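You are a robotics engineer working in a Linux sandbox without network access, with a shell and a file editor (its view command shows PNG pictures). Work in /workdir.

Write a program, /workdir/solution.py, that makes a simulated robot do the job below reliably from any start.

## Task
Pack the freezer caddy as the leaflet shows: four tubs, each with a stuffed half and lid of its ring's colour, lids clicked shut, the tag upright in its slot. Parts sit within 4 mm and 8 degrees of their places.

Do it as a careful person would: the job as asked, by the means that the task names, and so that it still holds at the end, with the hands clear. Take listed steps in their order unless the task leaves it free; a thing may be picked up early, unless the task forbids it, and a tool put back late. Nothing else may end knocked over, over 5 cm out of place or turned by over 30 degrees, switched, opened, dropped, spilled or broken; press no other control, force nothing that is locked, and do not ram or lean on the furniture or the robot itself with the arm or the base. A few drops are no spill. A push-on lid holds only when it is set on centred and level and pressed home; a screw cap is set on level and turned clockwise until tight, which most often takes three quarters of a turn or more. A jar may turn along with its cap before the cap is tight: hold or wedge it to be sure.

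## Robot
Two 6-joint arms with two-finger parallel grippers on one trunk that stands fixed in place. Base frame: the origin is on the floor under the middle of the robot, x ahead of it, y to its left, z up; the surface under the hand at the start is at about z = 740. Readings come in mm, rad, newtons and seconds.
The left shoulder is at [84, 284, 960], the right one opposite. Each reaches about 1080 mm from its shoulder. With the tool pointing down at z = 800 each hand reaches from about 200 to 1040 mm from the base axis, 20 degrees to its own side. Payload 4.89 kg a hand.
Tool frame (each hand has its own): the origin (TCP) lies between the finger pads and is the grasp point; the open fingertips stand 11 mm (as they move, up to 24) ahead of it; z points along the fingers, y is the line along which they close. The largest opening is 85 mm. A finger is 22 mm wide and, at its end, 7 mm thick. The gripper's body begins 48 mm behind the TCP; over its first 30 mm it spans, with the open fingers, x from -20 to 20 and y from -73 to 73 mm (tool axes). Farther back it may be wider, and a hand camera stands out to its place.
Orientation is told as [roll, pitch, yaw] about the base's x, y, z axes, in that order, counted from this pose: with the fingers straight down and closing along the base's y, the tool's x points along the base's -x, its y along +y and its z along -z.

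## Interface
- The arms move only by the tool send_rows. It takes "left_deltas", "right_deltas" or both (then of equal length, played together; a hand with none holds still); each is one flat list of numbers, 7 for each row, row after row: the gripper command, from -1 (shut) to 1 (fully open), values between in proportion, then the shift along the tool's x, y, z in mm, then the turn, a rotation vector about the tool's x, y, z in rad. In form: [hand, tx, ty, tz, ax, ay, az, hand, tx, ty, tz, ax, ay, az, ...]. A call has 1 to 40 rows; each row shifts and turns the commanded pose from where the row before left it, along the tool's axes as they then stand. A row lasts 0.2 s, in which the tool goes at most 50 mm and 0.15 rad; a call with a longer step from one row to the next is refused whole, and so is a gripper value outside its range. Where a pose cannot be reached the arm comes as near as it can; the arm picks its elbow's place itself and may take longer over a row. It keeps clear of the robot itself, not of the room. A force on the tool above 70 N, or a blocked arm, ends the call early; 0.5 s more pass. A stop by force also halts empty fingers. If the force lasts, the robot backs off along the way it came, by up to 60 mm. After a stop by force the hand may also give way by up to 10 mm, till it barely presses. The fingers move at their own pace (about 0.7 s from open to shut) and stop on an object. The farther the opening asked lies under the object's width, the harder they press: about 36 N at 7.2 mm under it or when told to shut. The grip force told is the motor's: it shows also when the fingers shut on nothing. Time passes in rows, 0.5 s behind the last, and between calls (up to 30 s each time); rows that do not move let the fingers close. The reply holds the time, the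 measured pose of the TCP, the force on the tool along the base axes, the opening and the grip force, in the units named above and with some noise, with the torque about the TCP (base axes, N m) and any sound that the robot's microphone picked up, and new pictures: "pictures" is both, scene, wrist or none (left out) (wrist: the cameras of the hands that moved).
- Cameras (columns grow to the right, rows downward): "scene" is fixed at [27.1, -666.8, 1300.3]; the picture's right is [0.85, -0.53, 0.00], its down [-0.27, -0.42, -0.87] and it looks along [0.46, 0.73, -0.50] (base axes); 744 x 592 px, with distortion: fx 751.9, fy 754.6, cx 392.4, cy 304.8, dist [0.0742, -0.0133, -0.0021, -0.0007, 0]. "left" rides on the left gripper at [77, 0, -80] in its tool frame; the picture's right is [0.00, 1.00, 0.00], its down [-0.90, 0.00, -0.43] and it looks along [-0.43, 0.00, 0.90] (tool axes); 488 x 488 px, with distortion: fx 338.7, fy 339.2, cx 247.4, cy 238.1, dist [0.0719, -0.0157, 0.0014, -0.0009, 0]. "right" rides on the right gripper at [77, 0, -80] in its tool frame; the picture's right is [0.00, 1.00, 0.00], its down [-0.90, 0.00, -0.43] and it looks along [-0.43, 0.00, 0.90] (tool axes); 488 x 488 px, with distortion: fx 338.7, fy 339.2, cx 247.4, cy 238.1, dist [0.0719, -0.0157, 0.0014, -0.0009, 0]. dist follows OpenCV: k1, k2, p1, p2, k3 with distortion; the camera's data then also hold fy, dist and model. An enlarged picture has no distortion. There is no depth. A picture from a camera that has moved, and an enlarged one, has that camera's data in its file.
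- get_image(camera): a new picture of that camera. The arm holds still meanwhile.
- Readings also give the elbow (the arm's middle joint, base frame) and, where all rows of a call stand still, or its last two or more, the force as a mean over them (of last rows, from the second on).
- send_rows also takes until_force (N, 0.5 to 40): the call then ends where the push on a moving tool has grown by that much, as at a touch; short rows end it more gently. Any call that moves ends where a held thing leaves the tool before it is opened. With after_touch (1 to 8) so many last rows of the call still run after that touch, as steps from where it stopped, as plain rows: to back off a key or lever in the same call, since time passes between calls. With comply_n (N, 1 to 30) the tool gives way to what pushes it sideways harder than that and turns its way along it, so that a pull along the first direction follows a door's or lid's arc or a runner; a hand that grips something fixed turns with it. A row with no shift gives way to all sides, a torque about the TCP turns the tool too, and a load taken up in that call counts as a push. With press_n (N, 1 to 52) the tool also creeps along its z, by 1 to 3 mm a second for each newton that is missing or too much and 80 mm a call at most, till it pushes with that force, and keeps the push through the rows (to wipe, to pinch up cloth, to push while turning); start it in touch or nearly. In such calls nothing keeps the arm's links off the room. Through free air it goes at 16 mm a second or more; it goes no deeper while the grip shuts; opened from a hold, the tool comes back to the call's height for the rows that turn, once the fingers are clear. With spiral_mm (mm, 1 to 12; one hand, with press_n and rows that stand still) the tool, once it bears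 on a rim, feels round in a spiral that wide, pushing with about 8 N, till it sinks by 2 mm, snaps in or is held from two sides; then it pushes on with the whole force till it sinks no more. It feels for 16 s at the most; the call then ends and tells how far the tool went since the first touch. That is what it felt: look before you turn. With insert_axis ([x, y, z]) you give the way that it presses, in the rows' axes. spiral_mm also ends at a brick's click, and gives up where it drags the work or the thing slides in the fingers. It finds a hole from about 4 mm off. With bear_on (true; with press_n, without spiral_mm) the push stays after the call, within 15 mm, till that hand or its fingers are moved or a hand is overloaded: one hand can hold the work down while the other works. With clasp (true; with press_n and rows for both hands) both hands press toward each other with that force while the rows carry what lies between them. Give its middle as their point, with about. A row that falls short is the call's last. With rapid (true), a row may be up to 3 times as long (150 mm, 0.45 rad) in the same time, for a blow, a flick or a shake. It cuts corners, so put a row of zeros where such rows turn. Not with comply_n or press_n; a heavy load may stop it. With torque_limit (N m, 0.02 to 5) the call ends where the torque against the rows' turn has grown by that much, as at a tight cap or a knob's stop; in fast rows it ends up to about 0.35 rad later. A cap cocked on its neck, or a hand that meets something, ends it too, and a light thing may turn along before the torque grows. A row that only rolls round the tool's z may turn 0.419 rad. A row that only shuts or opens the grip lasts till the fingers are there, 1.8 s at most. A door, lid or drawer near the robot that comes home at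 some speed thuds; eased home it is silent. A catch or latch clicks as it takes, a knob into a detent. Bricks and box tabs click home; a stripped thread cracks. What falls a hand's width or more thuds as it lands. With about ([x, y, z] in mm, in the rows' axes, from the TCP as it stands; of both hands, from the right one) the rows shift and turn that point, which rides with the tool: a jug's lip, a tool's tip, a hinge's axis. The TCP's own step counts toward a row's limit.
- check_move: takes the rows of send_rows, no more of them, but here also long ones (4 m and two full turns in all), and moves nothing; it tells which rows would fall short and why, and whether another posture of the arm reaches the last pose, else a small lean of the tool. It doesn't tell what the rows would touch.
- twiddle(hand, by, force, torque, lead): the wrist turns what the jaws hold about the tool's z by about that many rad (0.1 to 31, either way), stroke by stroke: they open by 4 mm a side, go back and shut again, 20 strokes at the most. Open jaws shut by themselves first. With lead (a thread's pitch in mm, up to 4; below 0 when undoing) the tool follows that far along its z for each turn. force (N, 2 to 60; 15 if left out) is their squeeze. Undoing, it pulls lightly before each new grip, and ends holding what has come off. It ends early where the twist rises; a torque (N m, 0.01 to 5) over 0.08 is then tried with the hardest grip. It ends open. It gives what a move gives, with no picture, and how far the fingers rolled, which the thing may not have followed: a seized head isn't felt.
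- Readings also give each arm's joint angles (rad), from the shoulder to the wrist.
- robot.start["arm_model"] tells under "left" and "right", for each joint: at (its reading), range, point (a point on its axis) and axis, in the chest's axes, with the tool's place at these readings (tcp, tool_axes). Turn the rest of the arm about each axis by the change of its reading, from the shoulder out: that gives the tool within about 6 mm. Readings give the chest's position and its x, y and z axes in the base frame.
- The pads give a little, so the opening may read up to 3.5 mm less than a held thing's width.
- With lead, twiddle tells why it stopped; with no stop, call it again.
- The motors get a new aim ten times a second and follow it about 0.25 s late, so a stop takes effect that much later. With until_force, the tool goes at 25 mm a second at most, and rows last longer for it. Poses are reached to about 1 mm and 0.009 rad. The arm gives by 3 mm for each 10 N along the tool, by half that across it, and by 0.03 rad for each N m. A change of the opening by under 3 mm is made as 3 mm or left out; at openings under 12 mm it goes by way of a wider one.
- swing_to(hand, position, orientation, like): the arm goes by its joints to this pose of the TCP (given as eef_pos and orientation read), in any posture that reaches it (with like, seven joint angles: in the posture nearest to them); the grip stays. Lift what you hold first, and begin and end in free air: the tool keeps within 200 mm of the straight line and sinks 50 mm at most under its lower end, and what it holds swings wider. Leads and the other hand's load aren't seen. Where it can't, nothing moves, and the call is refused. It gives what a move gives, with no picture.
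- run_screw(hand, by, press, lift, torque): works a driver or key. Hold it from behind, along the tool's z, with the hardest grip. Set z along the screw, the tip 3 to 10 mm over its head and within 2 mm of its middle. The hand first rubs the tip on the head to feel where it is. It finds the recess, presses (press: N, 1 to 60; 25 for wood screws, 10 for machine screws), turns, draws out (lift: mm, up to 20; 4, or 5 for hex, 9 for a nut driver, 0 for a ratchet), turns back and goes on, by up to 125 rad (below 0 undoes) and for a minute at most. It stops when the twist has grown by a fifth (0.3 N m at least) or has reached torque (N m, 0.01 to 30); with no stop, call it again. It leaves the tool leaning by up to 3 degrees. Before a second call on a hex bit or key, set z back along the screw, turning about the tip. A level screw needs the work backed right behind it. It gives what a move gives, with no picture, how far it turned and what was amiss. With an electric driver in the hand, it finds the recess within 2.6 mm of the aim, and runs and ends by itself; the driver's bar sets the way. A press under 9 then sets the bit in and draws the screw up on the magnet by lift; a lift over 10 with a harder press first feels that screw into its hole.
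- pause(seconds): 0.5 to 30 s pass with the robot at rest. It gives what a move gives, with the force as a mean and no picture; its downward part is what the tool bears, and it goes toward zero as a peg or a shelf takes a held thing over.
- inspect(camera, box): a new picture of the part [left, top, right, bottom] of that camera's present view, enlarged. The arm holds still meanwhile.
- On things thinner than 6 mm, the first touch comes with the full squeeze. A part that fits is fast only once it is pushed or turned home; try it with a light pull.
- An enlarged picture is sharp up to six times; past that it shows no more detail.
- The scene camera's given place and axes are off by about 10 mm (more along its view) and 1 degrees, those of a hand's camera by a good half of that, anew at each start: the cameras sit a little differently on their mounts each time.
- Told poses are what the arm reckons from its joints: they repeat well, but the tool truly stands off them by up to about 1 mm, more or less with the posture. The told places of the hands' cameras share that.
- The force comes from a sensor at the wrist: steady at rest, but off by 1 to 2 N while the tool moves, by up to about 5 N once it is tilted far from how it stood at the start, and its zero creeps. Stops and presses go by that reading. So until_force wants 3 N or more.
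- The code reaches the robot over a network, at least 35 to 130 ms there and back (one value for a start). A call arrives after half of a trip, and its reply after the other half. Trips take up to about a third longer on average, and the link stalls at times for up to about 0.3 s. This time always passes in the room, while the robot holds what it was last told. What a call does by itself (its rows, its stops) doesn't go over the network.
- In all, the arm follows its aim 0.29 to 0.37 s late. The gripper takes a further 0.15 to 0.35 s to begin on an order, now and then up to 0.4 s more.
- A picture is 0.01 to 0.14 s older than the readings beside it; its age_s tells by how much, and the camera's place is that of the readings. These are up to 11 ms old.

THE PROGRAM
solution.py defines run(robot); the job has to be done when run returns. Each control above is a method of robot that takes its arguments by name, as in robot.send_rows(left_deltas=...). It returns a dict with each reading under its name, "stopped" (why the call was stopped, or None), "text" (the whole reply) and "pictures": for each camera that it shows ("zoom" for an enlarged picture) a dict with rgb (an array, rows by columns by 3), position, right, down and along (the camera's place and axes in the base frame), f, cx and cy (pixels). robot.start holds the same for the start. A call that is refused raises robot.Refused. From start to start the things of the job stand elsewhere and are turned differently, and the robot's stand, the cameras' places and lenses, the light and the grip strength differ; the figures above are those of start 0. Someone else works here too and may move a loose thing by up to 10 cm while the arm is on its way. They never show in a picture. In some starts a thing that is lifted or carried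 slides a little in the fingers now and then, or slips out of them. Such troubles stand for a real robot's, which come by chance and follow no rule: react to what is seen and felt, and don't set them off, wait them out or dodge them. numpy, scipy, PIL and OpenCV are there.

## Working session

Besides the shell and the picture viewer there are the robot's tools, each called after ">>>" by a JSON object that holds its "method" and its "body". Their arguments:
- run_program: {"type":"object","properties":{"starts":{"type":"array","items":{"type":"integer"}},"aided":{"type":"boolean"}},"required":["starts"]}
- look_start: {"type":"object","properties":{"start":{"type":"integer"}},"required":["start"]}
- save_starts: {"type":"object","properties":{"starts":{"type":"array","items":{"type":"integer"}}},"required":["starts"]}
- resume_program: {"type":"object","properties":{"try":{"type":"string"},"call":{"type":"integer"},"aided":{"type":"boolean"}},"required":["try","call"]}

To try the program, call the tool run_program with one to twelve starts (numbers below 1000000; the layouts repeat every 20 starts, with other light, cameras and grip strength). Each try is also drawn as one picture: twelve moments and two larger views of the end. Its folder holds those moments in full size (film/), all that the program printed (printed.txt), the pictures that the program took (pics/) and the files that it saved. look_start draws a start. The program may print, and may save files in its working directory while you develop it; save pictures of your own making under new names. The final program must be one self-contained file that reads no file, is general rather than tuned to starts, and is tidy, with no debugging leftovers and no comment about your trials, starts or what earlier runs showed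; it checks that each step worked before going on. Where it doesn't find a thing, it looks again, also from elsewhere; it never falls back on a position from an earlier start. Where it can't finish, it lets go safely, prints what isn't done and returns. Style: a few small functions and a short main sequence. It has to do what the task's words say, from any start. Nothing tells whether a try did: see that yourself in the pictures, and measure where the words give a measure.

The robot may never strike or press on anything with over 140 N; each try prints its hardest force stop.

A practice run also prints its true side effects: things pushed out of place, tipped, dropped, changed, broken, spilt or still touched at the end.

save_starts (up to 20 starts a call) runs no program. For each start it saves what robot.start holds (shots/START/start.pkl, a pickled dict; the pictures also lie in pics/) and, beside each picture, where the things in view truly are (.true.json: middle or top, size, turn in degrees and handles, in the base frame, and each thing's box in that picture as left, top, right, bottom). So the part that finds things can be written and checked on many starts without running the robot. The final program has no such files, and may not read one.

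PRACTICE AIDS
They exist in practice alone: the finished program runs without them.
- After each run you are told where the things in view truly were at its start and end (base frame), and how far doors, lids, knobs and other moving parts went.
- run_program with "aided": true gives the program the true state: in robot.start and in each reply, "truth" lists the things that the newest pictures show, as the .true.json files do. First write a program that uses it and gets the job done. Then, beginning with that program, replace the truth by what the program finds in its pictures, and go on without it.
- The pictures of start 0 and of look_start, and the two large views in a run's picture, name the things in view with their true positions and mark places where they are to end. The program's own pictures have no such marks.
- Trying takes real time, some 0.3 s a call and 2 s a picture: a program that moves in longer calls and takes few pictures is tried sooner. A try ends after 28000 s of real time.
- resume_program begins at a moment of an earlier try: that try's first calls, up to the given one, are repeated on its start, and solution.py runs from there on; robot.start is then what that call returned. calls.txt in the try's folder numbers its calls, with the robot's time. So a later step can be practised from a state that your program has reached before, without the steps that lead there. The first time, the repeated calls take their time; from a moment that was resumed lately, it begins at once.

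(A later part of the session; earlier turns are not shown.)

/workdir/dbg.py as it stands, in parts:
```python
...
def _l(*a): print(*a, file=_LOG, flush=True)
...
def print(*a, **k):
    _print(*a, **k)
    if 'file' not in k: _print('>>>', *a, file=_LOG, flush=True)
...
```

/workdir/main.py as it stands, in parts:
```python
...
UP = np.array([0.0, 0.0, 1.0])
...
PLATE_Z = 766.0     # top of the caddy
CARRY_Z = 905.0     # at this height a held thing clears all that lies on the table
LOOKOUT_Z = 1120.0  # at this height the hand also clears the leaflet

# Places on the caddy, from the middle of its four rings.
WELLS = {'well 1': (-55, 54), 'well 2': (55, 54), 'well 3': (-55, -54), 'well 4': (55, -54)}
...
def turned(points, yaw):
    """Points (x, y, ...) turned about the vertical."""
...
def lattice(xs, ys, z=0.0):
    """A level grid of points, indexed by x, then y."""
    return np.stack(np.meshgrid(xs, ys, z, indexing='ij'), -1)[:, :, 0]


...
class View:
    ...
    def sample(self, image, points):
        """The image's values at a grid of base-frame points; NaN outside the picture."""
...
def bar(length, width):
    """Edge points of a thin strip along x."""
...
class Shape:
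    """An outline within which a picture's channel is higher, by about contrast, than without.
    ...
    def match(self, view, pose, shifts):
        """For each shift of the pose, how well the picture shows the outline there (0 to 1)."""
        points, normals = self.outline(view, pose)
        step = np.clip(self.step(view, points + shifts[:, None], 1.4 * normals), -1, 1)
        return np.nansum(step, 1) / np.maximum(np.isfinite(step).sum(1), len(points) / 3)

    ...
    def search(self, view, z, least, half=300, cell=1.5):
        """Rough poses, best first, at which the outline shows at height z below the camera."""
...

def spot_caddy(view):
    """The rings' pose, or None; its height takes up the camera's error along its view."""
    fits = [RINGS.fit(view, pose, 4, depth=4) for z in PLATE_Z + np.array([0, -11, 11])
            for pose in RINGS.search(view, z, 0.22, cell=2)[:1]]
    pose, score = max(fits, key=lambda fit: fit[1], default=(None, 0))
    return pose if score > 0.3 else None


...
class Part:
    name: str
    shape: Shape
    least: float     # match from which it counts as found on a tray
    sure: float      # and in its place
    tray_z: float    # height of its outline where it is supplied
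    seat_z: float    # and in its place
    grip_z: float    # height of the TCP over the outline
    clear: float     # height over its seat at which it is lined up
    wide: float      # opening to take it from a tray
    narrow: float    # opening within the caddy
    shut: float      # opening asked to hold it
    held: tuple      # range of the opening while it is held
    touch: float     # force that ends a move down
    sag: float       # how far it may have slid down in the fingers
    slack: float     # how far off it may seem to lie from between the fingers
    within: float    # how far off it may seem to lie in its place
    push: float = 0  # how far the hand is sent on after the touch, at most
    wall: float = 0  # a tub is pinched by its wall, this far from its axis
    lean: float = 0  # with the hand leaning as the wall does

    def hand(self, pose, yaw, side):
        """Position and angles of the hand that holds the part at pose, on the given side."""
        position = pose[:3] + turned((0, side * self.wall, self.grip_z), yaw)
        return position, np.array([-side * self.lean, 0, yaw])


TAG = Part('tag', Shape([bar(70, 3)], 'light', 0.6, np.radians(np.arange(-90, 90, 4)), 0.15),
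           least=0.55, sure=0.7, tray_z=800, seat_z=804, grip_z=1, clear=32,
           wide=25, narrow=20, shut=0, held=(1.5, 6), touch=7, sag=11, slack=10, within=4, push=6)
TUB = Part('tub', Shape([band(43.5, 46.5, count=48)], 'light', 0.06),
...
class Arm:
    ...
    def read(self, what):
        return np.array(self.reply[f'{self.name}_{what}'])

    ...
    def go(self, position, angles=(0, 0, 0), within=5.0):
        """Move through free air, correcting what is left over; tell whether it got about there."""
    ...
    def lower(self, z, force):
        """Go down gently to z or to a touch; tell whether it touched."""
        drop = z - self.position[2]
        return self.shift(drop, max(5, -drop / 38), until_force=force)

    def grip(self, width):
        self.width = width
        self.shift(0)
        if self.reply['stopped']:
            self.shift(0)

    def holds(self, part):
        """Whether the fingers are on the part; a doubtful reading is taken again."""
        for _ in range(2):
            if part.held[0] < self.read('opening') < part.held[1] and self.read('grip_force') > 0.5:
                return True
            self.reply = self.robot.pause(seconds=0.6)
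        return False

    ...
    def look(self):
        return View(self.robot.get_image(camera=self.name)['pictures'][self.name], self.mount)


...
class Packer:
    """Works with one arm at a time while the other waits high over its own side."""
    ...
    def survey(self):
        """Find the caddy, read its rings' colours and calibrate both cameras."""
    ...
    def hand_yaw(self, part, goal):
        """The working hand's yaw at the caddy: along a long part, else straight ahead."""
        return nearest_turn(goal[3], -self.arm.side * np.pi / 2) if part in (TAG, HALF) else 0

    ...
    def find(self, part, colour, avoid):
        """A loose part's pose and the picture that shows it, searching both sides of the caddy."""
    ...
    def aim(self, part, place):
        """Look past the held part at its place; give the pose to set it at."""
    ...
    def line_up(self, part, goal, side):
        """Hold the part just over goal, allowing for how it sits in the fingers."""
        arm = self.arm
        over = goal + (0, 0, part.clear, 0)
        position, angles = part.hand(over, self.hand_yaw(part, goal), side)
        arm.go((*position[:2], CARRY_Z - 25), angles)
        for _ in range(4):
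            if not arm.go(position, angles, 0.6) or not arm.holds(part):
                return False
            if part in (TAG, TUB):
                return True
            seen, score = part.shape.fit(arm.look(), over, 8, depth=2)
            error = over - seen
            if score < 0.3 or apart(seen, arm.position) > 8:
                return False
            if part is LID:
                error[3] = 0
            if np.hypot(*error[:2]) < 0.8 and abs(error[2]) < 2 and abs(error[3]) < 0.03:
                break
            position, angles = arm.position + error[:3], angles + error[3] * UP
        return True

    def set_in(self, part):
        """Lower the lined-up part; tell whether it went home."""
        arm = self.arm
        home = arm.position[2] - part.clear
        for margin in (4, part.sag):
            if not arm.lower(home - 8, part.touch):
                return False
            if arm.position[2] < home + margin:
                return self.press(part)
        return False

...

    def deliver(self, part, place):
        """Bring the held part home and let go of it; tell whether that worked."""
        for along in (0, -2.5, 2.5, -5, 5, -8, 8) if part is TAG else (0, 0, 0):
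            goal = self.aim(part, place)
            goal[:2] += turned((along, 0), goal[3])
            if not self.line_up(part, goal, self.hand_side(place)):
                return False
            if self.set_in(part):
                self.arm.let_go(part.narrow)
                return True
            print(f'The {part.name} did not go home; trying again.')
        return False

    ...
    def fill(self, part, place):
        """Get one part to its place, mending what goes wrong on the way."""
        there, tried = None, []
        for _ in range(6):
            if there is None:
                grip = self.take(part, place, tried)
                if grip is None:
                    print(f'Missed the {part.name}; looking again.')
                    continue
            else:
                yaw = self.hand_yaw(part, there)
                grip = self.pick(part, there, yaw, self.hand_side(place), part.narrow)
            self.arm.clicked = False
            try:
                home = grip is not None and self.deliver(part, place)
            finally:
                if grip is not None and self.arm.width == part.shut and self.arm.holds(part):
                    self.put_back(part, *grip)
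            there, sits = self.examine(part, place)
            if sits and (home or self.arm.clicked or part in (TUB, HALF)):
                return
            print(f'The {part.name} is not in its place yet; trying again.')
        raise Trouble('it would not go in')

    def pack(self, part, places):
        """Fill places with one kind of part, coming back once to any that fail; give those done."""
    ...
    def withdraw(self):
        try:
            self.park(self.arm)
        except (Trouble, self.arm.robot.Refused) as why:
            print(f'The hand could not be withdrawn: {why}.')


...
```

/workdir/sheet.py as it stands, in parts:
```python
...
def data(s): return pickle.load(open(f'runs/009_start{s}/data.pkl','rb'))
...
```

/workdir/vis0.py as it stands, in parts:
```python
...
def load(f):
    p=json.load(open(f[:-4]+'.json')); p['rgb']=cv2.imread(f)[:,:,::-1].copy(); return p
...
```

View /workdir/my/v3.png

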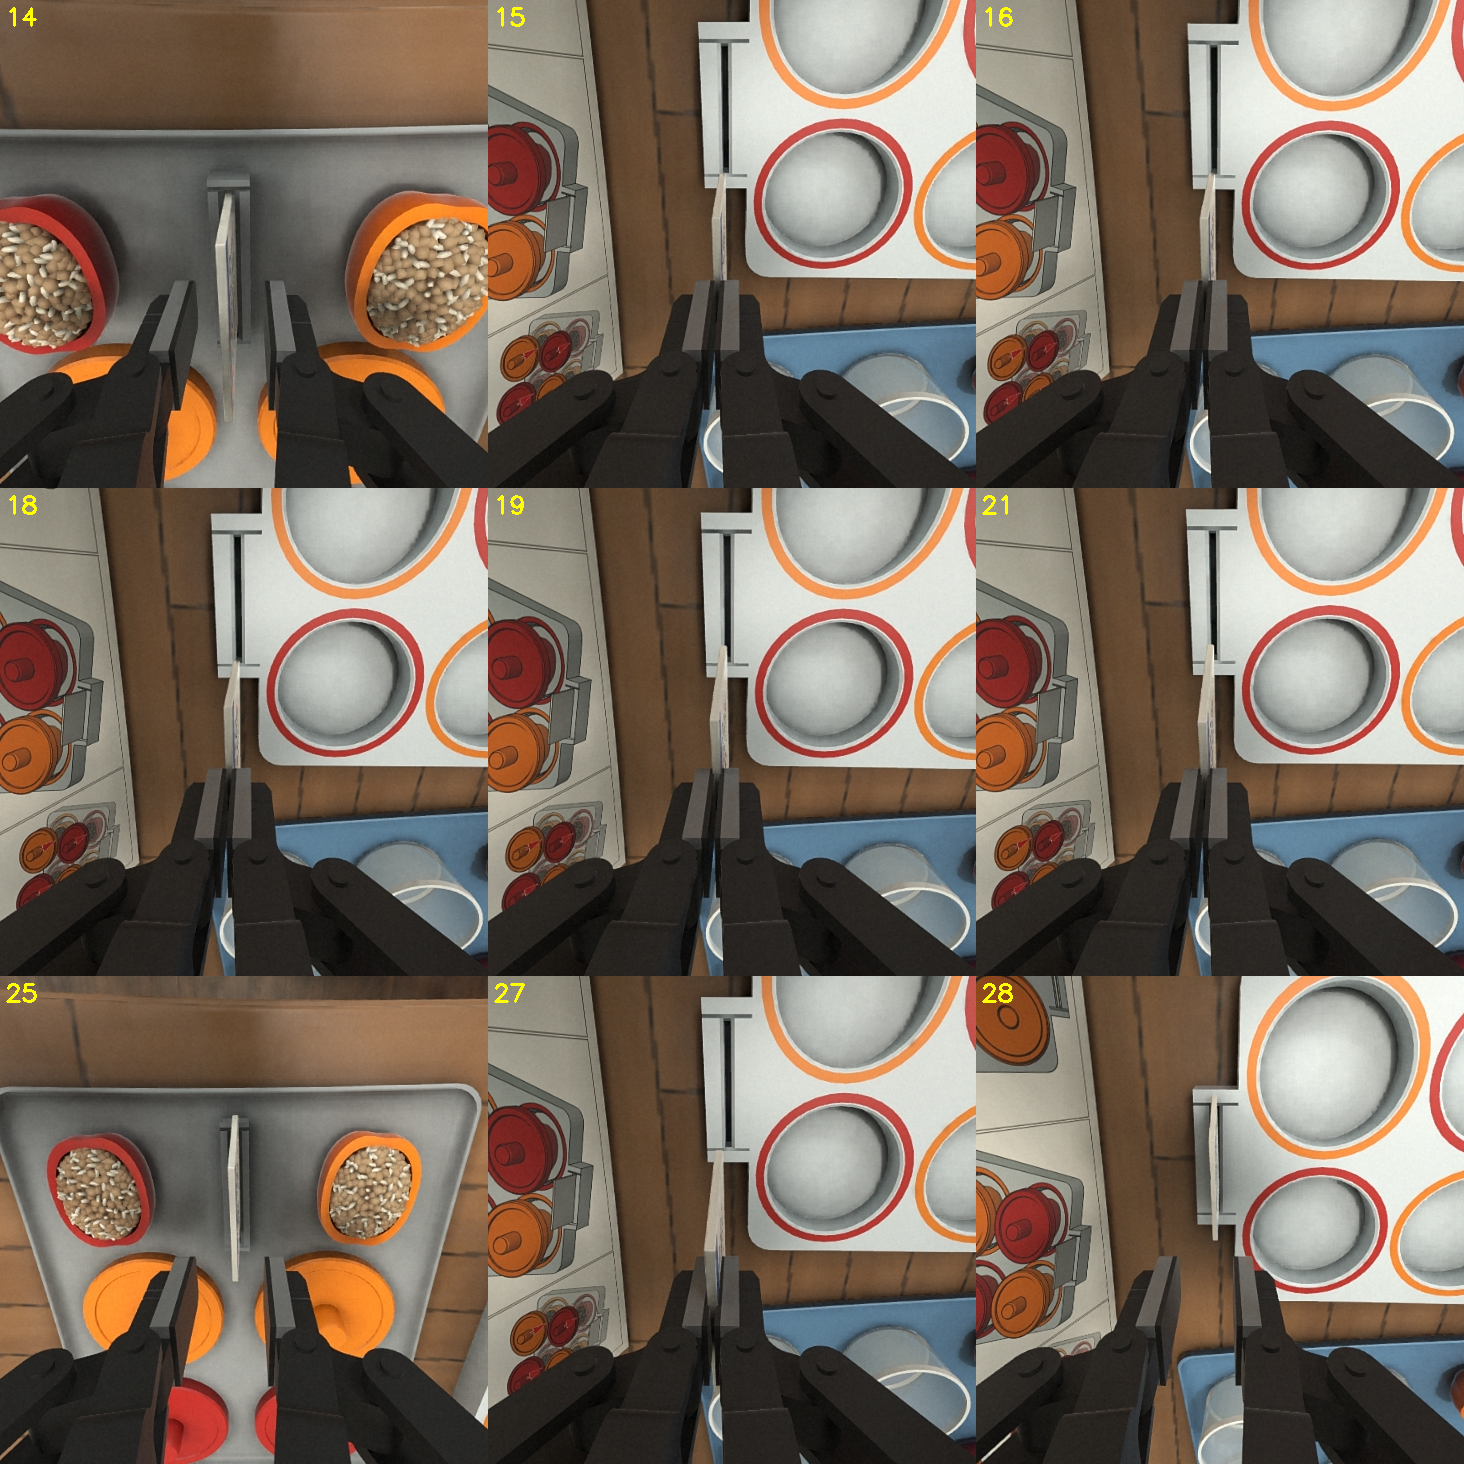

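```bash
cd /workdir && cat > tagt.py <<'EOF'
import sys,re,ast
import numpy as np
for d in sys.argv[1:]:
    L=open(d+'/log.txt').read().split('\n'); out=[]; cad=None
    for l in L:
        m=re.match(r'\s+FIT (\d+) (\S+) (\S+) (\[.*?\]) (\S+) d (\[.*?\]) (\S+) q (\S+)',l)
        if m and m[3]=='tub': break
        if m and m[3]=='caddy': cad=np.array(ast.literal_eval(m[4])); yaw=np.radians(float(m[5])); out.append('|') if 'aim' in m[2] else None
        if m and m[3]=='tag' and 'examine' in m[2]: out.append(f'E{m[6]}')
        if 'lower<set_in' in l:
            p,r,e,F=[np.array(ast.literal_eval(x)) for x in re.findall(r'\[[-0-9., e]*\]',l)[:4]]
            h=r[2]; ux=np.array([np.cos(yaw),np.sin(yaw)]); s=cad[:2]+125*np.array([np.sin(yaw),-np.cos(yaw)])
            ux*=np.sign(ux@[np.cos(h),np.sin(h)]); uy=np.array([-ux[1],ux[0]])
            out.append(f'{p[2]:.1f}({(p[:2]-s)@ux:+.1f},{(p[:2]-s)@uy:+.1f})')
    t=' '.join(out)
    if t.count('(')>1 or not 804<float(re.search(r'([\d.]+)\(',t)[1])<806.5: print(d[5:],t)
EOF
python3 tagt.py runs/01[2356]_*; cat > v4.py <<'EOF'
import pickle, sys, numpy as np, cv2
D=pickle.load(open(f'runs/016_start223/data.pkl','rb'))
a=D[15]['pic']['rgb'][10:250,170:310]; b=D[28]['pic']['rgb'][60:300,170:310]
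ims=[cv2.resize(x,None,fx=4,fy=4,interpolation=cv2.INTER_CUBIC) for x in (a,b)]
cv2.imwrite('my/v4.png',np.hstack(ims)[...,::-1])
EOF
python3 v4.py
```

```text
013_start22 | 820.9(+0.3,-0.3) 820.3(+0.1,-0.5) | 804.7(-2.6,-0.4) E[0.2, -0.8, 0.0]
013_start37 | 809.9(+0.8,-0.1) 809.8(+0.8,-0.2) | 826.4(-1.9,-0.0) 826.3(-1.9,-0.1) | 827.5(+2.9,-0.5) 827.1(+2.7,-0.7) | 827.4(-5.7,+0.4) 826.8(-5.6,+0.2) | 831.0(+6.0,-0.6) 831.2(+6.9,-0.6) | 829.7(-8.9,+0.1) 829.2(-9.2,+0.5) | 830.5(+8.7,-0.8) 829.6(+8.2,-0.1) E[4.1, -10.0, 0.0] E[-9.3, -3.2, 0.0] | 805.0(-0.1,-0.3) E[0.8, -0.4, 0.0]
015_start108 | 820.9(+0.6,-0.4) 805.3(+0.4,-0.4) E[-0.2, 1.0, 0.0]
015_start111 | 821.2(+0.3,+0.2) 820.9(+0.2,+0.2) | 823.0(+2.2,-0.2) 822.6(+1.9,-0.2) | 805.2(-2.3,-0.1) E[0.1, -1.0, 0.0]
015_start112 | 809.6(-0.2,+0.2) E[0.1, 0.2, 0.0]
016_start213 | 803.7(+0.4,-0.4) E[0.4, 1.5, 0.0]
016_start223 | 825.4(+0.4,-0.3) 825.4(+0.4,-0.4) | 826.1(-3.1,-0.3) 826.1(-3.2,-0.6) | 826.2(+2.0,-0.9) 826.1(+2.1,-1.3) | 835.4(-2.2,-1.0) 835.4(-2.1,-0.9) | 833.5(+5.1,+0.2) 833.0(+5.4,+0.2) | 835.9(-7.6,-0.7) 835.8(-7.4,-0.4) | 829.8(+8.6,+0.0) 829.7(+8.5,-0.4) E[9.2, -5.8, 0.0] E[1.4, -1.2, 0.0] | 812.3(-0.3,-0.0) 812.3(-0.1,-0.0) E[-0.3, 3.0, 0.0]
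```

View /workdir/my/v4.png

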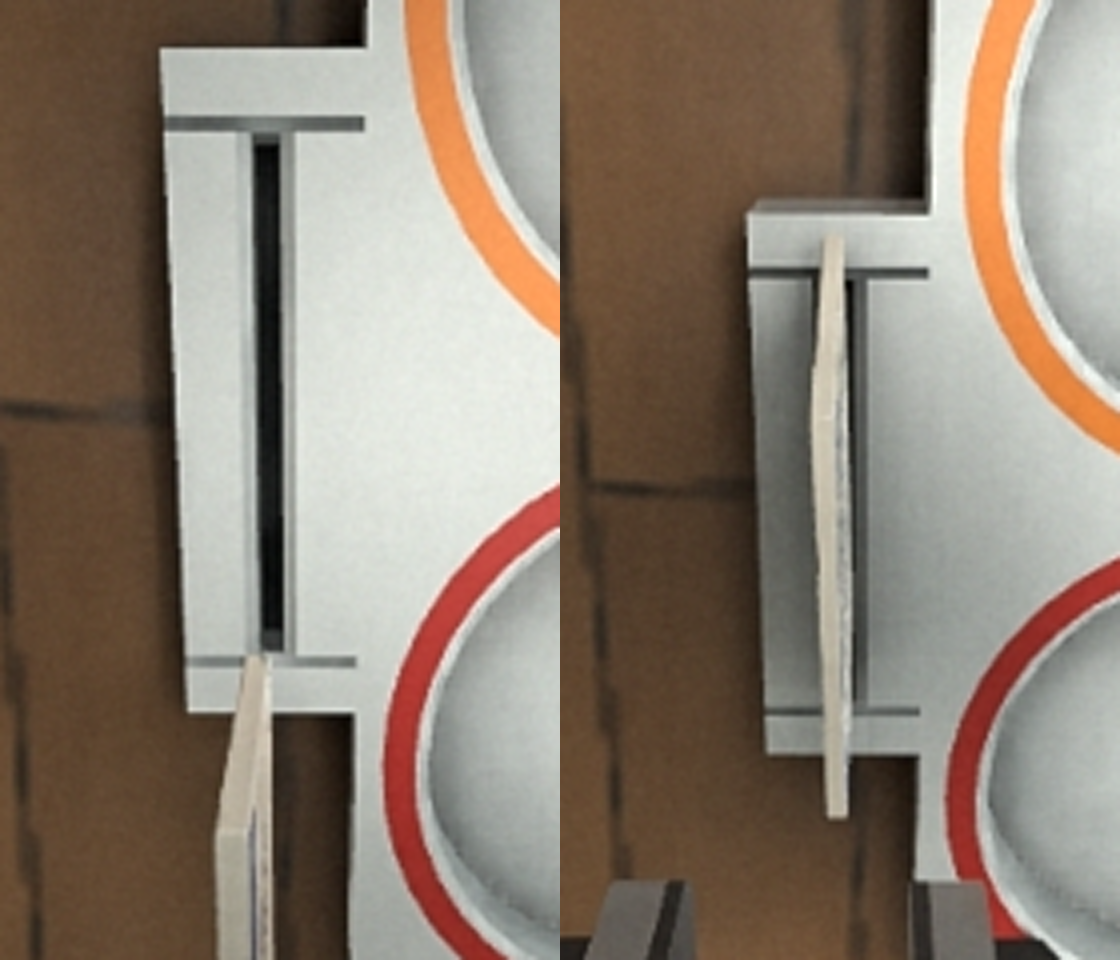

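```bash
cd /workdir && cp main.py my/main_v3.py && python3 - <<'EOF'
s = open('main.py').read()
def rep(a, b):
    global s
    assert s.count(a) == 1, (s.count(a), a)
    s = s.replace(a, b)
rep("""def spot_caddy(view):
""", """def foot_shift(view, pose):
    \"\"\"How far a tag that stands on the caddy has its foot from pose, along its length.\"\"\"
    shifts = np.arange(18, -18, -0.2)
    line = lattice(shifts - TAG_LENGTH / 2, (-0.6, 0, 0.6), -TAG_HEIGHT)
    warmth = view.sample(view.warmth, pose[:3] + turned(line, pose[3])).mean(1)
    off_tag = np.abs(warmth - np.median(warmth[:15])) > 0.03
    return shifts[off_tag.argmax()] if off_tag.any() else 0


def spot_caddy(view):
""")
rep("""LOOKOUT_Z = 1120.0  # at this height the hand also clears the leaflet
""", """LOOKOUT_Z = 1120.0  # at this height the hand also clears the leaflet
TAG_LENGTH, TAG_HEIGHT = 70, 56
""")
rep("""TAG = Part('tag', Shape([bar(70, 3)], 'light', 0.6, np.radians(np.arange(-90, 90, 4)), 0.15),
""", """TAG_TOP = bar(TAG_LENGTH, 3)
TAG = Part('tag', Shape([TAG_TOP], 'light', 0.6, np.radians(np.arange(-90, 90, 4)), 0.15),
""")
rep("touch=7, sag=11,", "touch=7, sag=2.5,")
rep("""    sag: float       # how far it may have slid down in the fingers
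""", """    sag: float       # how far over its usual height the hand may stop with the part home
""")
rep("""        for margin in (4, part.sag):
""", """        for margin in (min(4, part.sag), part.sag):
""")
rep("""        arm.go((*position[:2], CARRY_Z - 25), angles)
        for _ in range(4):
""", """        arm.go((*position[:2], max(position[2], min(arm.position[2], CARRY_Z - 25))), angles)
        for _ in range(4):
""")
rep("""    def deliver(self, part, place):
        \"\"\"Bring the held part home and let go of it; tell whether that worked.\"\"\"
        for along in (0, -2.5, 2.5, -5, 5, -8, 8) if part is TAG else (0, 0, 0):
            goal = self.aim(part, place)
            goal[:2] += turned((along, 0), goal[3])
""", """    def square_up(self, slot):
        \"\"\"Stand the tag beside its slot and grip it anew, level; give its shift in the fingers.\"\"\"
        arm, yaw = self.arm, self.hand_yaw(TAG, slot)
        stand = np.r_[slot[:2] + turned((0, -10), slot[3]), PLATE_Z + TAG_HEIGHT, yaw]
        position, angles = TAG.hand(stand, yaw, 0)
        arm.go(position + 30 * UP, angles, 0.6)
        arm.lower(position[2] - 8, TAG.touch)
        arm.grip(13)
        arm.go(position, angles, 1)
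        arm.grip(TAG.shut)
        stand[:2] = arm.position[:2]
        shift = foot_shift(arm.look(), stand)
        arm.shift(12)
        return turned((shift, 0), yaw)

    def deliver(self, part, place, first):
        \"\"\"Bring the held part home and let go of it; tell whether that worked.

        The tag only fits its slot when it sits in the fingers as it was first taken.
        \"\"\"
        for attempt, along in enumerate((0, 0, 0, -2, 2, 0, -4, 4) if part is TAG else (0, 0, 0)):
            goal = self.aim(part, place)
            if part is TAG and (attempt or not first) and self.arm.holds(TAG):
                goal[:2] += turned((along, 0), goal[3]) - self.square_up(goal)
""")
rep("""        for _ in range(6):
            if there is None:""", """        for attempt in range(6):
            if there is None:""")
rep("self.deliver(part, place)\n            finally", "self.deliver(part, place, attempt == 0)\n            finally")
open('main.py', 'w').write(s)
EOF
cat > tagtest.py <<'EOF'

# ---- development only: the tag alone, taken askew
import random as _random, os as _os
_rng = _random.Random(_os.urandom(8))
_hand = Part.hand
_skew = [None]
def _h(self, pose, yaw, side):
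    p, a = _hand(self, pose, yaw, side)
    if self is TAG and _skew[0] is not None:
        t, dx, dz = _skew[0]
        return p + turned((dx, 0, dz), yaw), a + (0, t, 0)
    return p, a
Part.hand = _h
_pk = Packer.pick
_count = [0]
def pick(self, part, pose, yaw, side, width, wary=True):
    _count[0] += 1
    if _count[0] == 1:
        _skew[0] = (_rng.uniform(-0.25, 0.25), _rng.uniform(-4, 4), _rng.uniform(0, 8)); _l('>>> SKEW', np.round(_skew[0], 2))
    try: g = _pk(self, part, pose, yaw, side, width, False)
    finally: _skew[0] = None
    return g
Packer.pick = pick
_fs = foot_shift
def foot_shift(view, pose):
    d = _fs(view, pose); _l('    FOOT', len(_DATA) - 1, round(float(d), 1)); _DATA[-1]['foot'] = pose.copy(); return d
def _run(robot):
    p = Packer(robot)
    p.survey(); p.pack(TAG, ['slot']); p.withdraw()
EOF
python3 -c "import main"; cat main.py dbg.py tagtest.py > solution.py
```

```text
(no output)
```

>>> {"method": "run_program", "body": {"starts": [223,37,108,111,22,110]}}

```text
start 223: the program ran to its end; ended at 373 s after 281 calls; force stops 0; side effects: none; picture: runs/017_start223/film.png
truly, at the start (base frame, mm): freezer caddy middle [604.0, 124.0, 753.0], turned 94.0 degrees; freezer tub middle [650.0, 509.0, 770.0], turned -81.0 degrees; red stuffed half middle [427.0, 489.0, 763.0], turned 17.0 degrees; freezer tub middle [670.0, 387.0, 770.0], turned -81.0 degrees; orange stuffed half middle [471.0, -114.0, 763.0], turned -1.0 degrees; freezer tub middle [532.0, 490.0, 770.0], turned -81.0 degrees; orange stuffed half middle [452.0, 335.0, 763.0], turned 0.0 degrees; freezer tub middle [552.0, 367.0, 770.0], turned -81.0 degrees; red stuffed half middle [483.0, -261.0, 763.0], turned 10.0 degrees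; freezer tag middle [481.0, -187.0, 772.0], turned 5.0 degrees; red tub lid middle [695.0, -106.0, 759.0], turned -85.0 degrees; orange tub lid middle [575.0, -117.0, 759.0], turned -85.0 degrees; orange tub lid middle [586.0, -240.0, 759.0], turned -85.0 degrees; red tub lid middle [706.0, -230.0, 759.0], turned -85.0 degrees; blue tub tray middle [554.0, 431.0, 746.0], turned -81.0 degrees; grey lid tray middle [593.0, -177.0, 749.0], turned -85.0 degrees
truly, at the end (base frame, mm): freezer caddy middle [604.0, 124.0, 753.0], turned 94.0 degrees; freezer tub middle [650.0, 509.0, 770.0], turned -81.0 degrees; red stuffed half middle [427.0, 489.0, 763.0], turned 17.0 degrees; freezer tub middle [670.0, 387.0, 770.0], turned -81.0 degrees; orange stuffed half middle [471.0, -113.0, 763.0], turned -1.0 degrees; freezer tub middle [532.0, 490.0, 770.0], turned -81.0 degrees; orange stuffed half middle [452.0, 335.0, 763.0], turned 0.0 degrees; freezer tub middle [552.0, 367.0, 770.0], turned -81.0 degrees; red stuffed half middle [483.0, -261.0, 763.0], turned 10.0 degrees; freezer tag middle [715.0, 133.0, 776.0], turned 94.0 degrees; red tub lid middle [695.0, -106.0, 759.0], turned -85.0 degrees; orange tub lid middle [575.0, -116.0, 759.0], turned -85.0 degrees; orange tub lid middle [586.0, -240.0, 759.0], turned -85.0 degrees; red tub lid middle [705.0, -230.0, 759.0], turned -85.0 degrees; grey lid tray middle [593.0, -177.0, 749.0], turned -85.0 degrees
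The tag did not go home; trying again.
The tag did not go home; trying again.
The tag did not go home; trying again.
The tag did not go home; trying again.
The tag did not go home; trying again.
The tag did not go home; trying again.
The tag did not go home; trying again.
The tag did not go home; trying again.
The tag is not in its place yet; trying again.
The tag did not go home; trying again.
The tag did not go home; trying again.
The tag did not go home; trying again.
The tag did not go home; trying again.
The tag did not go home; trying again.

start 37: the program ran to its end; ended at 114 s after 73 calls; force stops 0; side effects: none; picture: runs/017_start37/film.png
truly, at the start (base frame, mm): freezer caddy middle [504.0, 90.0, 753.0], turned -86.0 degrees; freezer tub middle [596.0, 459.0, 770.0], turned -84.0 degrees; red stuffed half middle [371.0, 453.0, 763.0], turned 14.0 degrees; freezer tub middle [616.0, 347.0, 770.0], turned -3.0 degrees; orange stuffed half middle [426.0, -159.0, 763.0], turned -3.0 degrees; freezer tub middle [477.0, 447.0, 770.0], turned -84.0 degrees; orange stuffed half middle [387.0, 298.0, 763.0], turned -3.0 degrees; freezer tub middle [489.0, 324.0, 770.0], turned -84.0 degrees; red stuffed half middle [433.0, -307.0, 763.0], turned 8.0 degrees; freezer tag middle [433.0, -233.0, 772.0], turned 3.0 degrees; red tub lid middle [650.0, -161.0, 759.0], turned -87.0 degrees; orange tub lid middle [530.0, -167.0, 759.0], turned -87.0 degrees; orange tub lid middle [536.0, -291.0, 759.0], turned -87.0 degrees; red tub lid middle [656.0, -285.0, 759.0], turned -87.0 degrees; freezer leaflet middle [814.0, 152.0, 873.0], turned -97.0 degrees; blue tub tray middle [495.0, 387.0, 746.0], turned -84.0 degrees
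truly, at the end (base frame, mm): freezer caddy middle [504.0, 90.0, 753.0], turned -86.0 degrees; freezer tub middle [596.0, 459.0, 770.0], turned -84.0 degrees; red stuffed half middle [371.0, 453.0, 763.0], turned 14.0 degrees; freezer tub middle [616.0, 347.0, 770.0], turned -3.0 degrees; orange stuffed half middle [426.0, -160.0, 763.0], turned -3.0 degrees; freezer tub middle [477.0, 447.0, 770.0], turned -84.0 degrees; orange stuffed half middle [387.0, 298.0, 763.0], turned -3.0 degrees; freezer tub middle [489.0, 324.0, 770.0], turned -84.0 degrees; red stuffed half middle [433.0, -308.0, 763.0], turned 8.0 degrees; freezer tag middle [394.0, 84.0, 776.0], turned 94.0 degrees; red tub lid middle [650.0, -161.0, 759.0], turned -87.0 degrees; orange tub lid middle [530.0, -167.0, 759.0], turned -87.0 degrees; orange tub lid middle [536.0, -291.0, 759.0], turned -87.0 degrees; red tub lid middle [656.0, -285.0, 759.0], turned -87.0 degrees; grey lid tray middle [545.0, -228.0, 749.0], turned -87.0 degrees
The tag did not go home; trying again.

start 108: the program ran to its end; ended at 112 s after 74 calls; force stops 0; side effects: none; picture: runs/017_start108/film.png
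truly, at the start (base frame, mm): freezer caddy middle [591.0, 162.0, 753.0], turned -84.0 degrees; freezer tub middle [644.0, 553.0, 770.0], turned -79.0 degrees; red stuffed half middle [421.0, 525.0, 763.0], turned 19.0 degrees; freezer tub middle [681.0, 407.0, 770.0], turned -106.0 degrees; orange stuffed half middle [461.0, -127.0, 763.0], turned -1.0 degrees; freezer tub middle [527.0, 530.0, 770.0], turned -79.0 degrees; orange stuffed half middle [452.0, 372.0, 763.0], turned 2.0 degrees; freezer tub middle [551.0, 408.0, 770.0], turned -79.0 degrees; red stuffed half middle [474.0, -275.0, 763.0], turned 10.0 degrees; freezer tag middle [471.0, -200.0, 772.0], turned 5.0 degrees; red tub lid middle [685.0, -119.0, 759.0], turned -85.0 degrees; orange tub lid middle [565.0, -130.0, 759.0], turned -85.0 degrees; orange tub lid middle [577.0, -253.0, 759.0], turned -85.0 degrees; red tub lid middle [696.0, -243.0, 759.0], turned -85.0 degrees; blue tub tray middle [550.0, 471.0, 746.0], turned -79.0 degrees; grey lid tray middle [583.0, -190.0, 749.0], turned -85.0 degrees
truly, at the end (base frame, mm): freezer caddy middle [591.0, 162.0, 753.0], turned -84.0 degrees; freezer tub middle [644.0, 553.0, 770.0], turned -79.0 degrees; red stuffed half middle [421.0, 525.0, 763.0], turned 19.0 degrees; freezer tub middle [681.0, 407.0, 770.0], turned -106.0 degrees; orange stuffed half middle [461.0, -127.0, 763.0], turned -1.0 degrees; freezer tub middle [527.0, 530.0, 770.0], turned -79.0 degrees; orange stuffed half middle [452.0, 372.0, 763.0], turned 2.0 degrees; freezer tub middle [551.0, 408.0, 770.0], turned -79.0 degrees; red stuffed half middle [474.0, -275.0, 763.0], turned 10.0 degrees; freezer tag middle [480.0, 152.0, 776.0], turned 96.0 degrees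; red tub lid middle [685.0, -119.0, 759.0], turned -85.0 degrees; orange tub lid middle [565.0, -130.0, 759.0], turned -85.0 degrees; orange tub lid middle [577.0, -253.0, 759.0], turned -85.0 degrees; red tub lid middle [696.0, -243.0, 759.0], turned -85.0 degrees; grey lid tray middle [583.0, -190.0, 749.0], turned -85.0 degrees
The tag did not go home; trying again.

start 111: the program ran to its end; ended at 115 s after 69 calls; force stops 0; side effects: none; picture: runs/017_start111/film.png
truly, at the start (base frame, mm): freezer caddy middle [540.0, 34.0, 753.0], turned -83.0 degrees; freezer tub middle [659.0, 390.0, 770.0], turned -87.0 degrees; red stuffed half middle [434.0, 394.0, 763.0], turned 11.0 degrees; freezer tub middle [665.0, 266.0, 770.0], turned -87.0 degrees; orange stuffed half middle [468.0, -203.0, 763.0], turned 0.0 degrees; freezer tub middle [539.0, 383.0, 770.0], turned -87.0 degrees; orange stuffed half middle [443.0, 238.0, 763.0], turned -6.0 degrees; freezer tub middle [545.0, 260.0, 770.0], turned -87.0 degrees; red stuffed half middle [483.0, -351.0, 763.0], turned 11.0 degrees; freezer tag middle [479.0, -277.0, 772.0], turned 6.0 degrees; red tub lid middle [692.0, -193.0, 759.0], turned -84.0 degrees; orange tub lid middle [572.0, -205.0, 759.0], turned -84.0 degrees; orange tub lid middle [585.0, -328.0, 759.0], turned -84.0 degrees; red tub lid middle [704.0, -316.0, 759.0], turned -84.0 degrees; grey lid tray middle [591.0, -265.0, 749.0], turned -84.0 degrees; blue tub tray middle [554.0, 322.0, 746.0], turned -87.0 degrees
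truly, at the end (base frame, mm): freezer caddy middle [540.0, 34.0, 753.0], turned -83.0 degrees; freezer tub middle [659.0, 390.0, 770.0], turned -87.0 degrees; red stuffed half middle [434.0, 394.0, 763.0], turned 11.0 degrees; freezer tub middle [665.0, 266.0, 770.0], turned -87.0 degrees; orange stuffed half middle [468.0, -203.0, 763.0], turned 0.0 degrees; freezer tub middle [539.0, 383.0, 770.0], turned -87.0 degrees; orange stuffed half middle [443.0, 238.0, 763.0], turned -6.0 degrees; freezer tub middle [545.0, 260.0, 770.0], turned -87.0 degrees; red stuffed half middle [483.0, -351.0, 763.0], turned 11.0 degrees; freezer tag middle [430.0, 21.0, 776.0], turned 97.0 degrees; red tub lid middle [692.0, -193.0, 759.0], turned -84.0 degrees; orange tub lid middle [572.0, -205.0, 759.0], turned -84.0 degrees; orange tub lid middle [585.0, -328.0, 759.0], turned -84.0 degrees; red tub lid middle [704.0, -316.0, 759.0], turned -84.0 degrees
The tag did not go home; trying again.

start 22: the program ran to its end; ended at 114 s after 70 calls; force stops 0; side effects: none; picture: runs/017_start22/film.png
truly, at the start (base frame, mm): freezer caddy middle [486.0, 124.0, 753.0], turned -91.0 degrees; freezer tub middle [556.0, 533.0, 770.0], turned -83.0 degrees; red stuffed half middle [332.0, 520.0, 763.0], turned 15.0 degrees; freezer tub middle [572.0, 410.0, 770.0], turned -83.0 degrees; orange stuffed half middle [380.0, -114.0, 763.0], turned -5.0 degrees; freezer tub middle [437.0, 517.0, 770.0], turned -83.0 degrees; orange stuffed half middle [352.0, 365.0, 763.0], turned -2.0 degrees; freezer tub middle [453.0, 394.0, 770.0], turned -83.0 degrees; red stuffed half middle [382.0, -263.0, 763.0], turned 6.0 degrees; freezer tag middle [385.0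, -188.0, 772.0], turned 1.0 degrees; red tub lid middle [604.0, -123.0, 759.0], turned -89.0 degrees; orange tub lid middle [484.0, -125.0, 759.0], turned -89.0 degrees; orange tub lid middle [486.0, -249.0, 759.0], turned -89.0 degrees; red tub lid middle [606.0, -247.0, 759.0], turned -89.0 degrees; grey lid tray middle [497.0, -187.0, 749.0], turned -89.0 degrees; blue tub tray middle [457.0, 457.0, 746.0], turned -83.0 degrees
truly, at the end (base frame, mm): freezer caddy middle [486.0, 124.0, 753.0], turned -91.0 degrees; freezer tub middle [556.0, 533.0, 770.0], turned -83.0 degrees; red stuffed half middle [332.0, 520.0, 763.0], turned 15.0 degrees; freezer tub middle [572.0, 410.0, 770.0], turned -83.0 degrees; orange stuffed half middle [380.0, -114.0, 763.0], turned -5.0 degrees; freezer tub middle [437.0, 517.0, 770.0], turned -83.0 degrees; orange stuffed half middle [352.0, 365.0, 763.0], turned -2.0 degrees; freezer tub middle [453.0, 394.0, 770.0], turned -83.0 degrees; red stuffed half middle [382.0, -263.0, 763.0], turned 6.0 degrees; freezer tag middle [375.0, 126.0, 776.0], turned 89.0 degrees; red tub lid middle [604.0, -123.0, 759.0], turned -89.0 degrees; orange tub lid middle [484.0, -125.0, 759.0], turned -89.0 degrees; orange tub lid middle [486.0, -249.0, 759.0], turned -89.0 degrees; red tub lid middle [606.0, -247.0, 759.0], turned -89.0 degrees; blue tub tray middle [457.0, 457.0, 746.0], turned -83.0 degrees; grey lid tray middle [497.0, -187.0, 749.0], turned -89.0 degrees
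The tag did not go home; trying again.

start 110: the program ran to its end; ended at 109 s after 70 calls; force stops 0; side effects: none; picture: runs/017_start110/film.png
truly, at the start (base frame, mm): freezer caddy middle [435.0, 47.0, 753.0], turned -94.0 degrees; freezer tub middle [563.0, 441.0, 770.0], turned -83.0 degrees; red stuffed half middle [338.0, 431.0, 763.0], turned 15.0 degrees; freezer tub middle [577.0, 318.0, 770.0], turned -83.0 degrees; orange stuffed half middle [375.0, -202.0, 763.0], turned -2.0 degrees; freezer tub middle [443.0, 427.0, 770.0], turned -83.0 degrees; orange stuffed half middle [356.0, 276.0, 763.0], turned -2.0 degrees; freezer tub middle [458.0, 304.0, 770.0], turned -83.0 degrees; red stuffed half middle [385.0, -350.0, 763.0], turned 9.0 degrees; freezer tag middle [384.0, -276.0, 772.0], turned 4.0 degrees; red tub lid middle [600.0, -201.0, 759.0], turned -86.0 degrees; orange tub lid middle [480.0, -208.0, 759.0], turned -86.0 degrees; orange tub lid middle [488.0, -332.0, 759.0], turned -86.0 degrees; red tub lid middle [608.0, -324.0, 759.0], turned -86.0 degrees; freezer leaflet middle [799.0, 46.0, 873.0], turned -85.0 degrees; blue tub tray middle [463.0, 367.0, 746.0], turned -83.0 degrees
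truly, at the end (base frame, mm): freezer caddy middle [435.0, 47.0, 753.0], turned -94.0 degrees; freezer tub middle [563.0, 441.0, 770.0], turned -83.0 degrees; red stuffed half middle [338.0, 431.0, 763.0], turned 15.0 degrees; freezer tub middle [577.0, 318.0, 770.0], turned -83.0 degrees; orange stuffed half middle [375.0, -202.0, 763.0], turned -2.0 degrees; freezer tub middle [443.0, 427.0, 770.0], turned -83.0 degrees; orange stuffed half middle [356.0, 276.0, 763.0], turned -2.0 degrees; freezer tub middle [458.0, 304.0, 770.0], turned -83.0 degrees; red stuffed half middle [385.0, -350.0, 763.0], turned 9.0 degrees; freezer tag middle [325.0, 57.0, 776.0], turned 86.0 degrees; red tub lid middle [600.0, -201.0, 759.0], turned -86.0 degrees; orange tub lid middle [480.0, -208.0, 759.0], turned -86.0 degrees; orange tub lid middle [488.0, -332.0, 759.0], turned -86.0 degrees; red tub lid middle [608.0, -324.0, 759.0], turned -86.0 degrees; blue tub tray middle [463.0, 367.0, 746.0], turned -83.0 degrees; grey lid tray middle [496.0, -269.0, 749.0], turned -86.0 degrees
The tag did not go home; trying again.
```

```bash
cd /workdir && cat > tagl.py <<'EOF'
import sys,re,ast
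import numpy as np
for d in sys.argv[1:]:
    out=[]
    for l in open(d+'/log.txt').read().split('\n'):
        if ' tub [' in l: break
        if 'SKEW' in l: out.append(l[4:])
        elif 'FOOT' in l: out.append('foot%s=%s'%tuple(l.split()[1:]))
        elif 'lower<square_up' in l: out.append('stand '+re.search(r', ([\d.]+)\]',l)[1]+('' if 'stopped' in l else '(no touch)'))
        elif 'lower<set_in' in l: out.append('in '+re.search(r', ([\d.]+)\]',l)[1])
        elif 'lower<put_back' in l: out.append('BACK '+re.search(r', ([\d.]+)\]',l)[1])
        elif 'aim<' in l and 'FIT' in l: out.append('|'+(l[l.find(' d '):l.find(' q')] if np.linalg.norm(ast.literal_eval(re.findall(r'\[.*?\]',l)[1]))>0.8 else ''))
        elif 'examine' in l and 'FIT' in l: out.append('E'+l[l.find(' d '):])
    print(d[5:],' '.join(out))
EOF
python3 tagl.py runs/017_*; cat > v5.py <<'EOF'
import pickle, sys, numpy as np, cv2, glob
ims=[]
for d in sorted(glob.glob(sys.argv[1])):
    D=pickle.load(open(d+'/data.pkl','rb'))
    for i,e in enumerate(D):
        if 'foot' in e and len(ims)<18:
            ims.append(cv2.putText(cv2.resize(e['pic']['rgb'][110:330,180:310],None,fx=1.8,fy=1.8),d[-3:]+':'+str(i),(5,25),0,0.7,(0,0,255),2))
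ims+=[ims[0]*0]*(-len(ims)%6)
cv2.imwrite('my/v5.png',np.vstack([np.hstack(ims[i:i+6]) for i in range(0,len(ims),6)])[...,::-1])
EOF
python3 v5.py 'runs/017_*'
```

```text
017_start108 SKEW [0.08 3.68 4.21] | in 812.4 in 812.3 | stand 830.5 foot17=-2.0 in 804.7 E d [-0.9, 1.1, 0.0] -0.8 q 0.91
017_start110 SKEW [-0.19  2.75  3.51] | in 820.2 in 819.4 | stand 831.9 foot17=-9.8 in 804.6 E d [0.5, 1.3, 0.0] 0.1 q 0.96
017_start111 SKEW [ 0.02 -0.23  7.83] | in 829.0 in 828.8 | stand 831.8 foot17=1.6 in 806.2 E d [-0.2, 0.2, 0.0] 0.2 q 0.97
017_start22 SKEW [ 0.09 -1.94  6.71] | in 825.5 in 825.4 | stand 831.8 foot17=4.0 in 804.4 E d [0.8, 0.8, 0.0] -0.2 q 0.97
017_start223 SKEW [-0.07  1.62  0.06] | in 828.5 in 828.4 | stand 830.9 foot17=-15.4 in 822.7 in 822.7 | stand 823.1 foot19=-15.0 in 823.2 in 823.1 | stand 823.3 foot21=-15.2 in 823.3 in 823.2 | stand 823.3 foot23=-15.2 in 822.5 in 822.5 | stand 822.4 foot25=-16.0 in 822.3 in 822.2 | stand 822.3 foot27=-15.4 in 822.2 in 822.2 | stand 822.3 foot29=-15.4 in 822.9 in 822.9 BACK 812.0 E d [9.9, -7.4, 0.0] -0.2 q 0.42 E d [8.7, 0.8, 0.0] -0.1 q 0.47 | stand 823.6 foot36=-15.8 in 822.5 in 822.2 | stand 822.5 foot38=-15.8 in 822.2 in 822.2 | stand 822.4 foot40=-3.0 in 822.3 in 822.2 | stand 822.4 foot42=-1.6 in 822.6 in 822.4 | stand 822.5 foot44=3.8 in 822.0 in 822.0 | stand 822.5 foot46=3.0 in 821.1 in 805.7 E d [-0.6, 1.5, 0.0] -0.5 q 0.97
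017_start37 SKEW [0.23 2.68 7.02] | in 822.5 in 822.2 | stand 836.8 foot17=5.6 in 805.1 E d [0.8, 0.6, 0.0] 0.1 q 0.97
```

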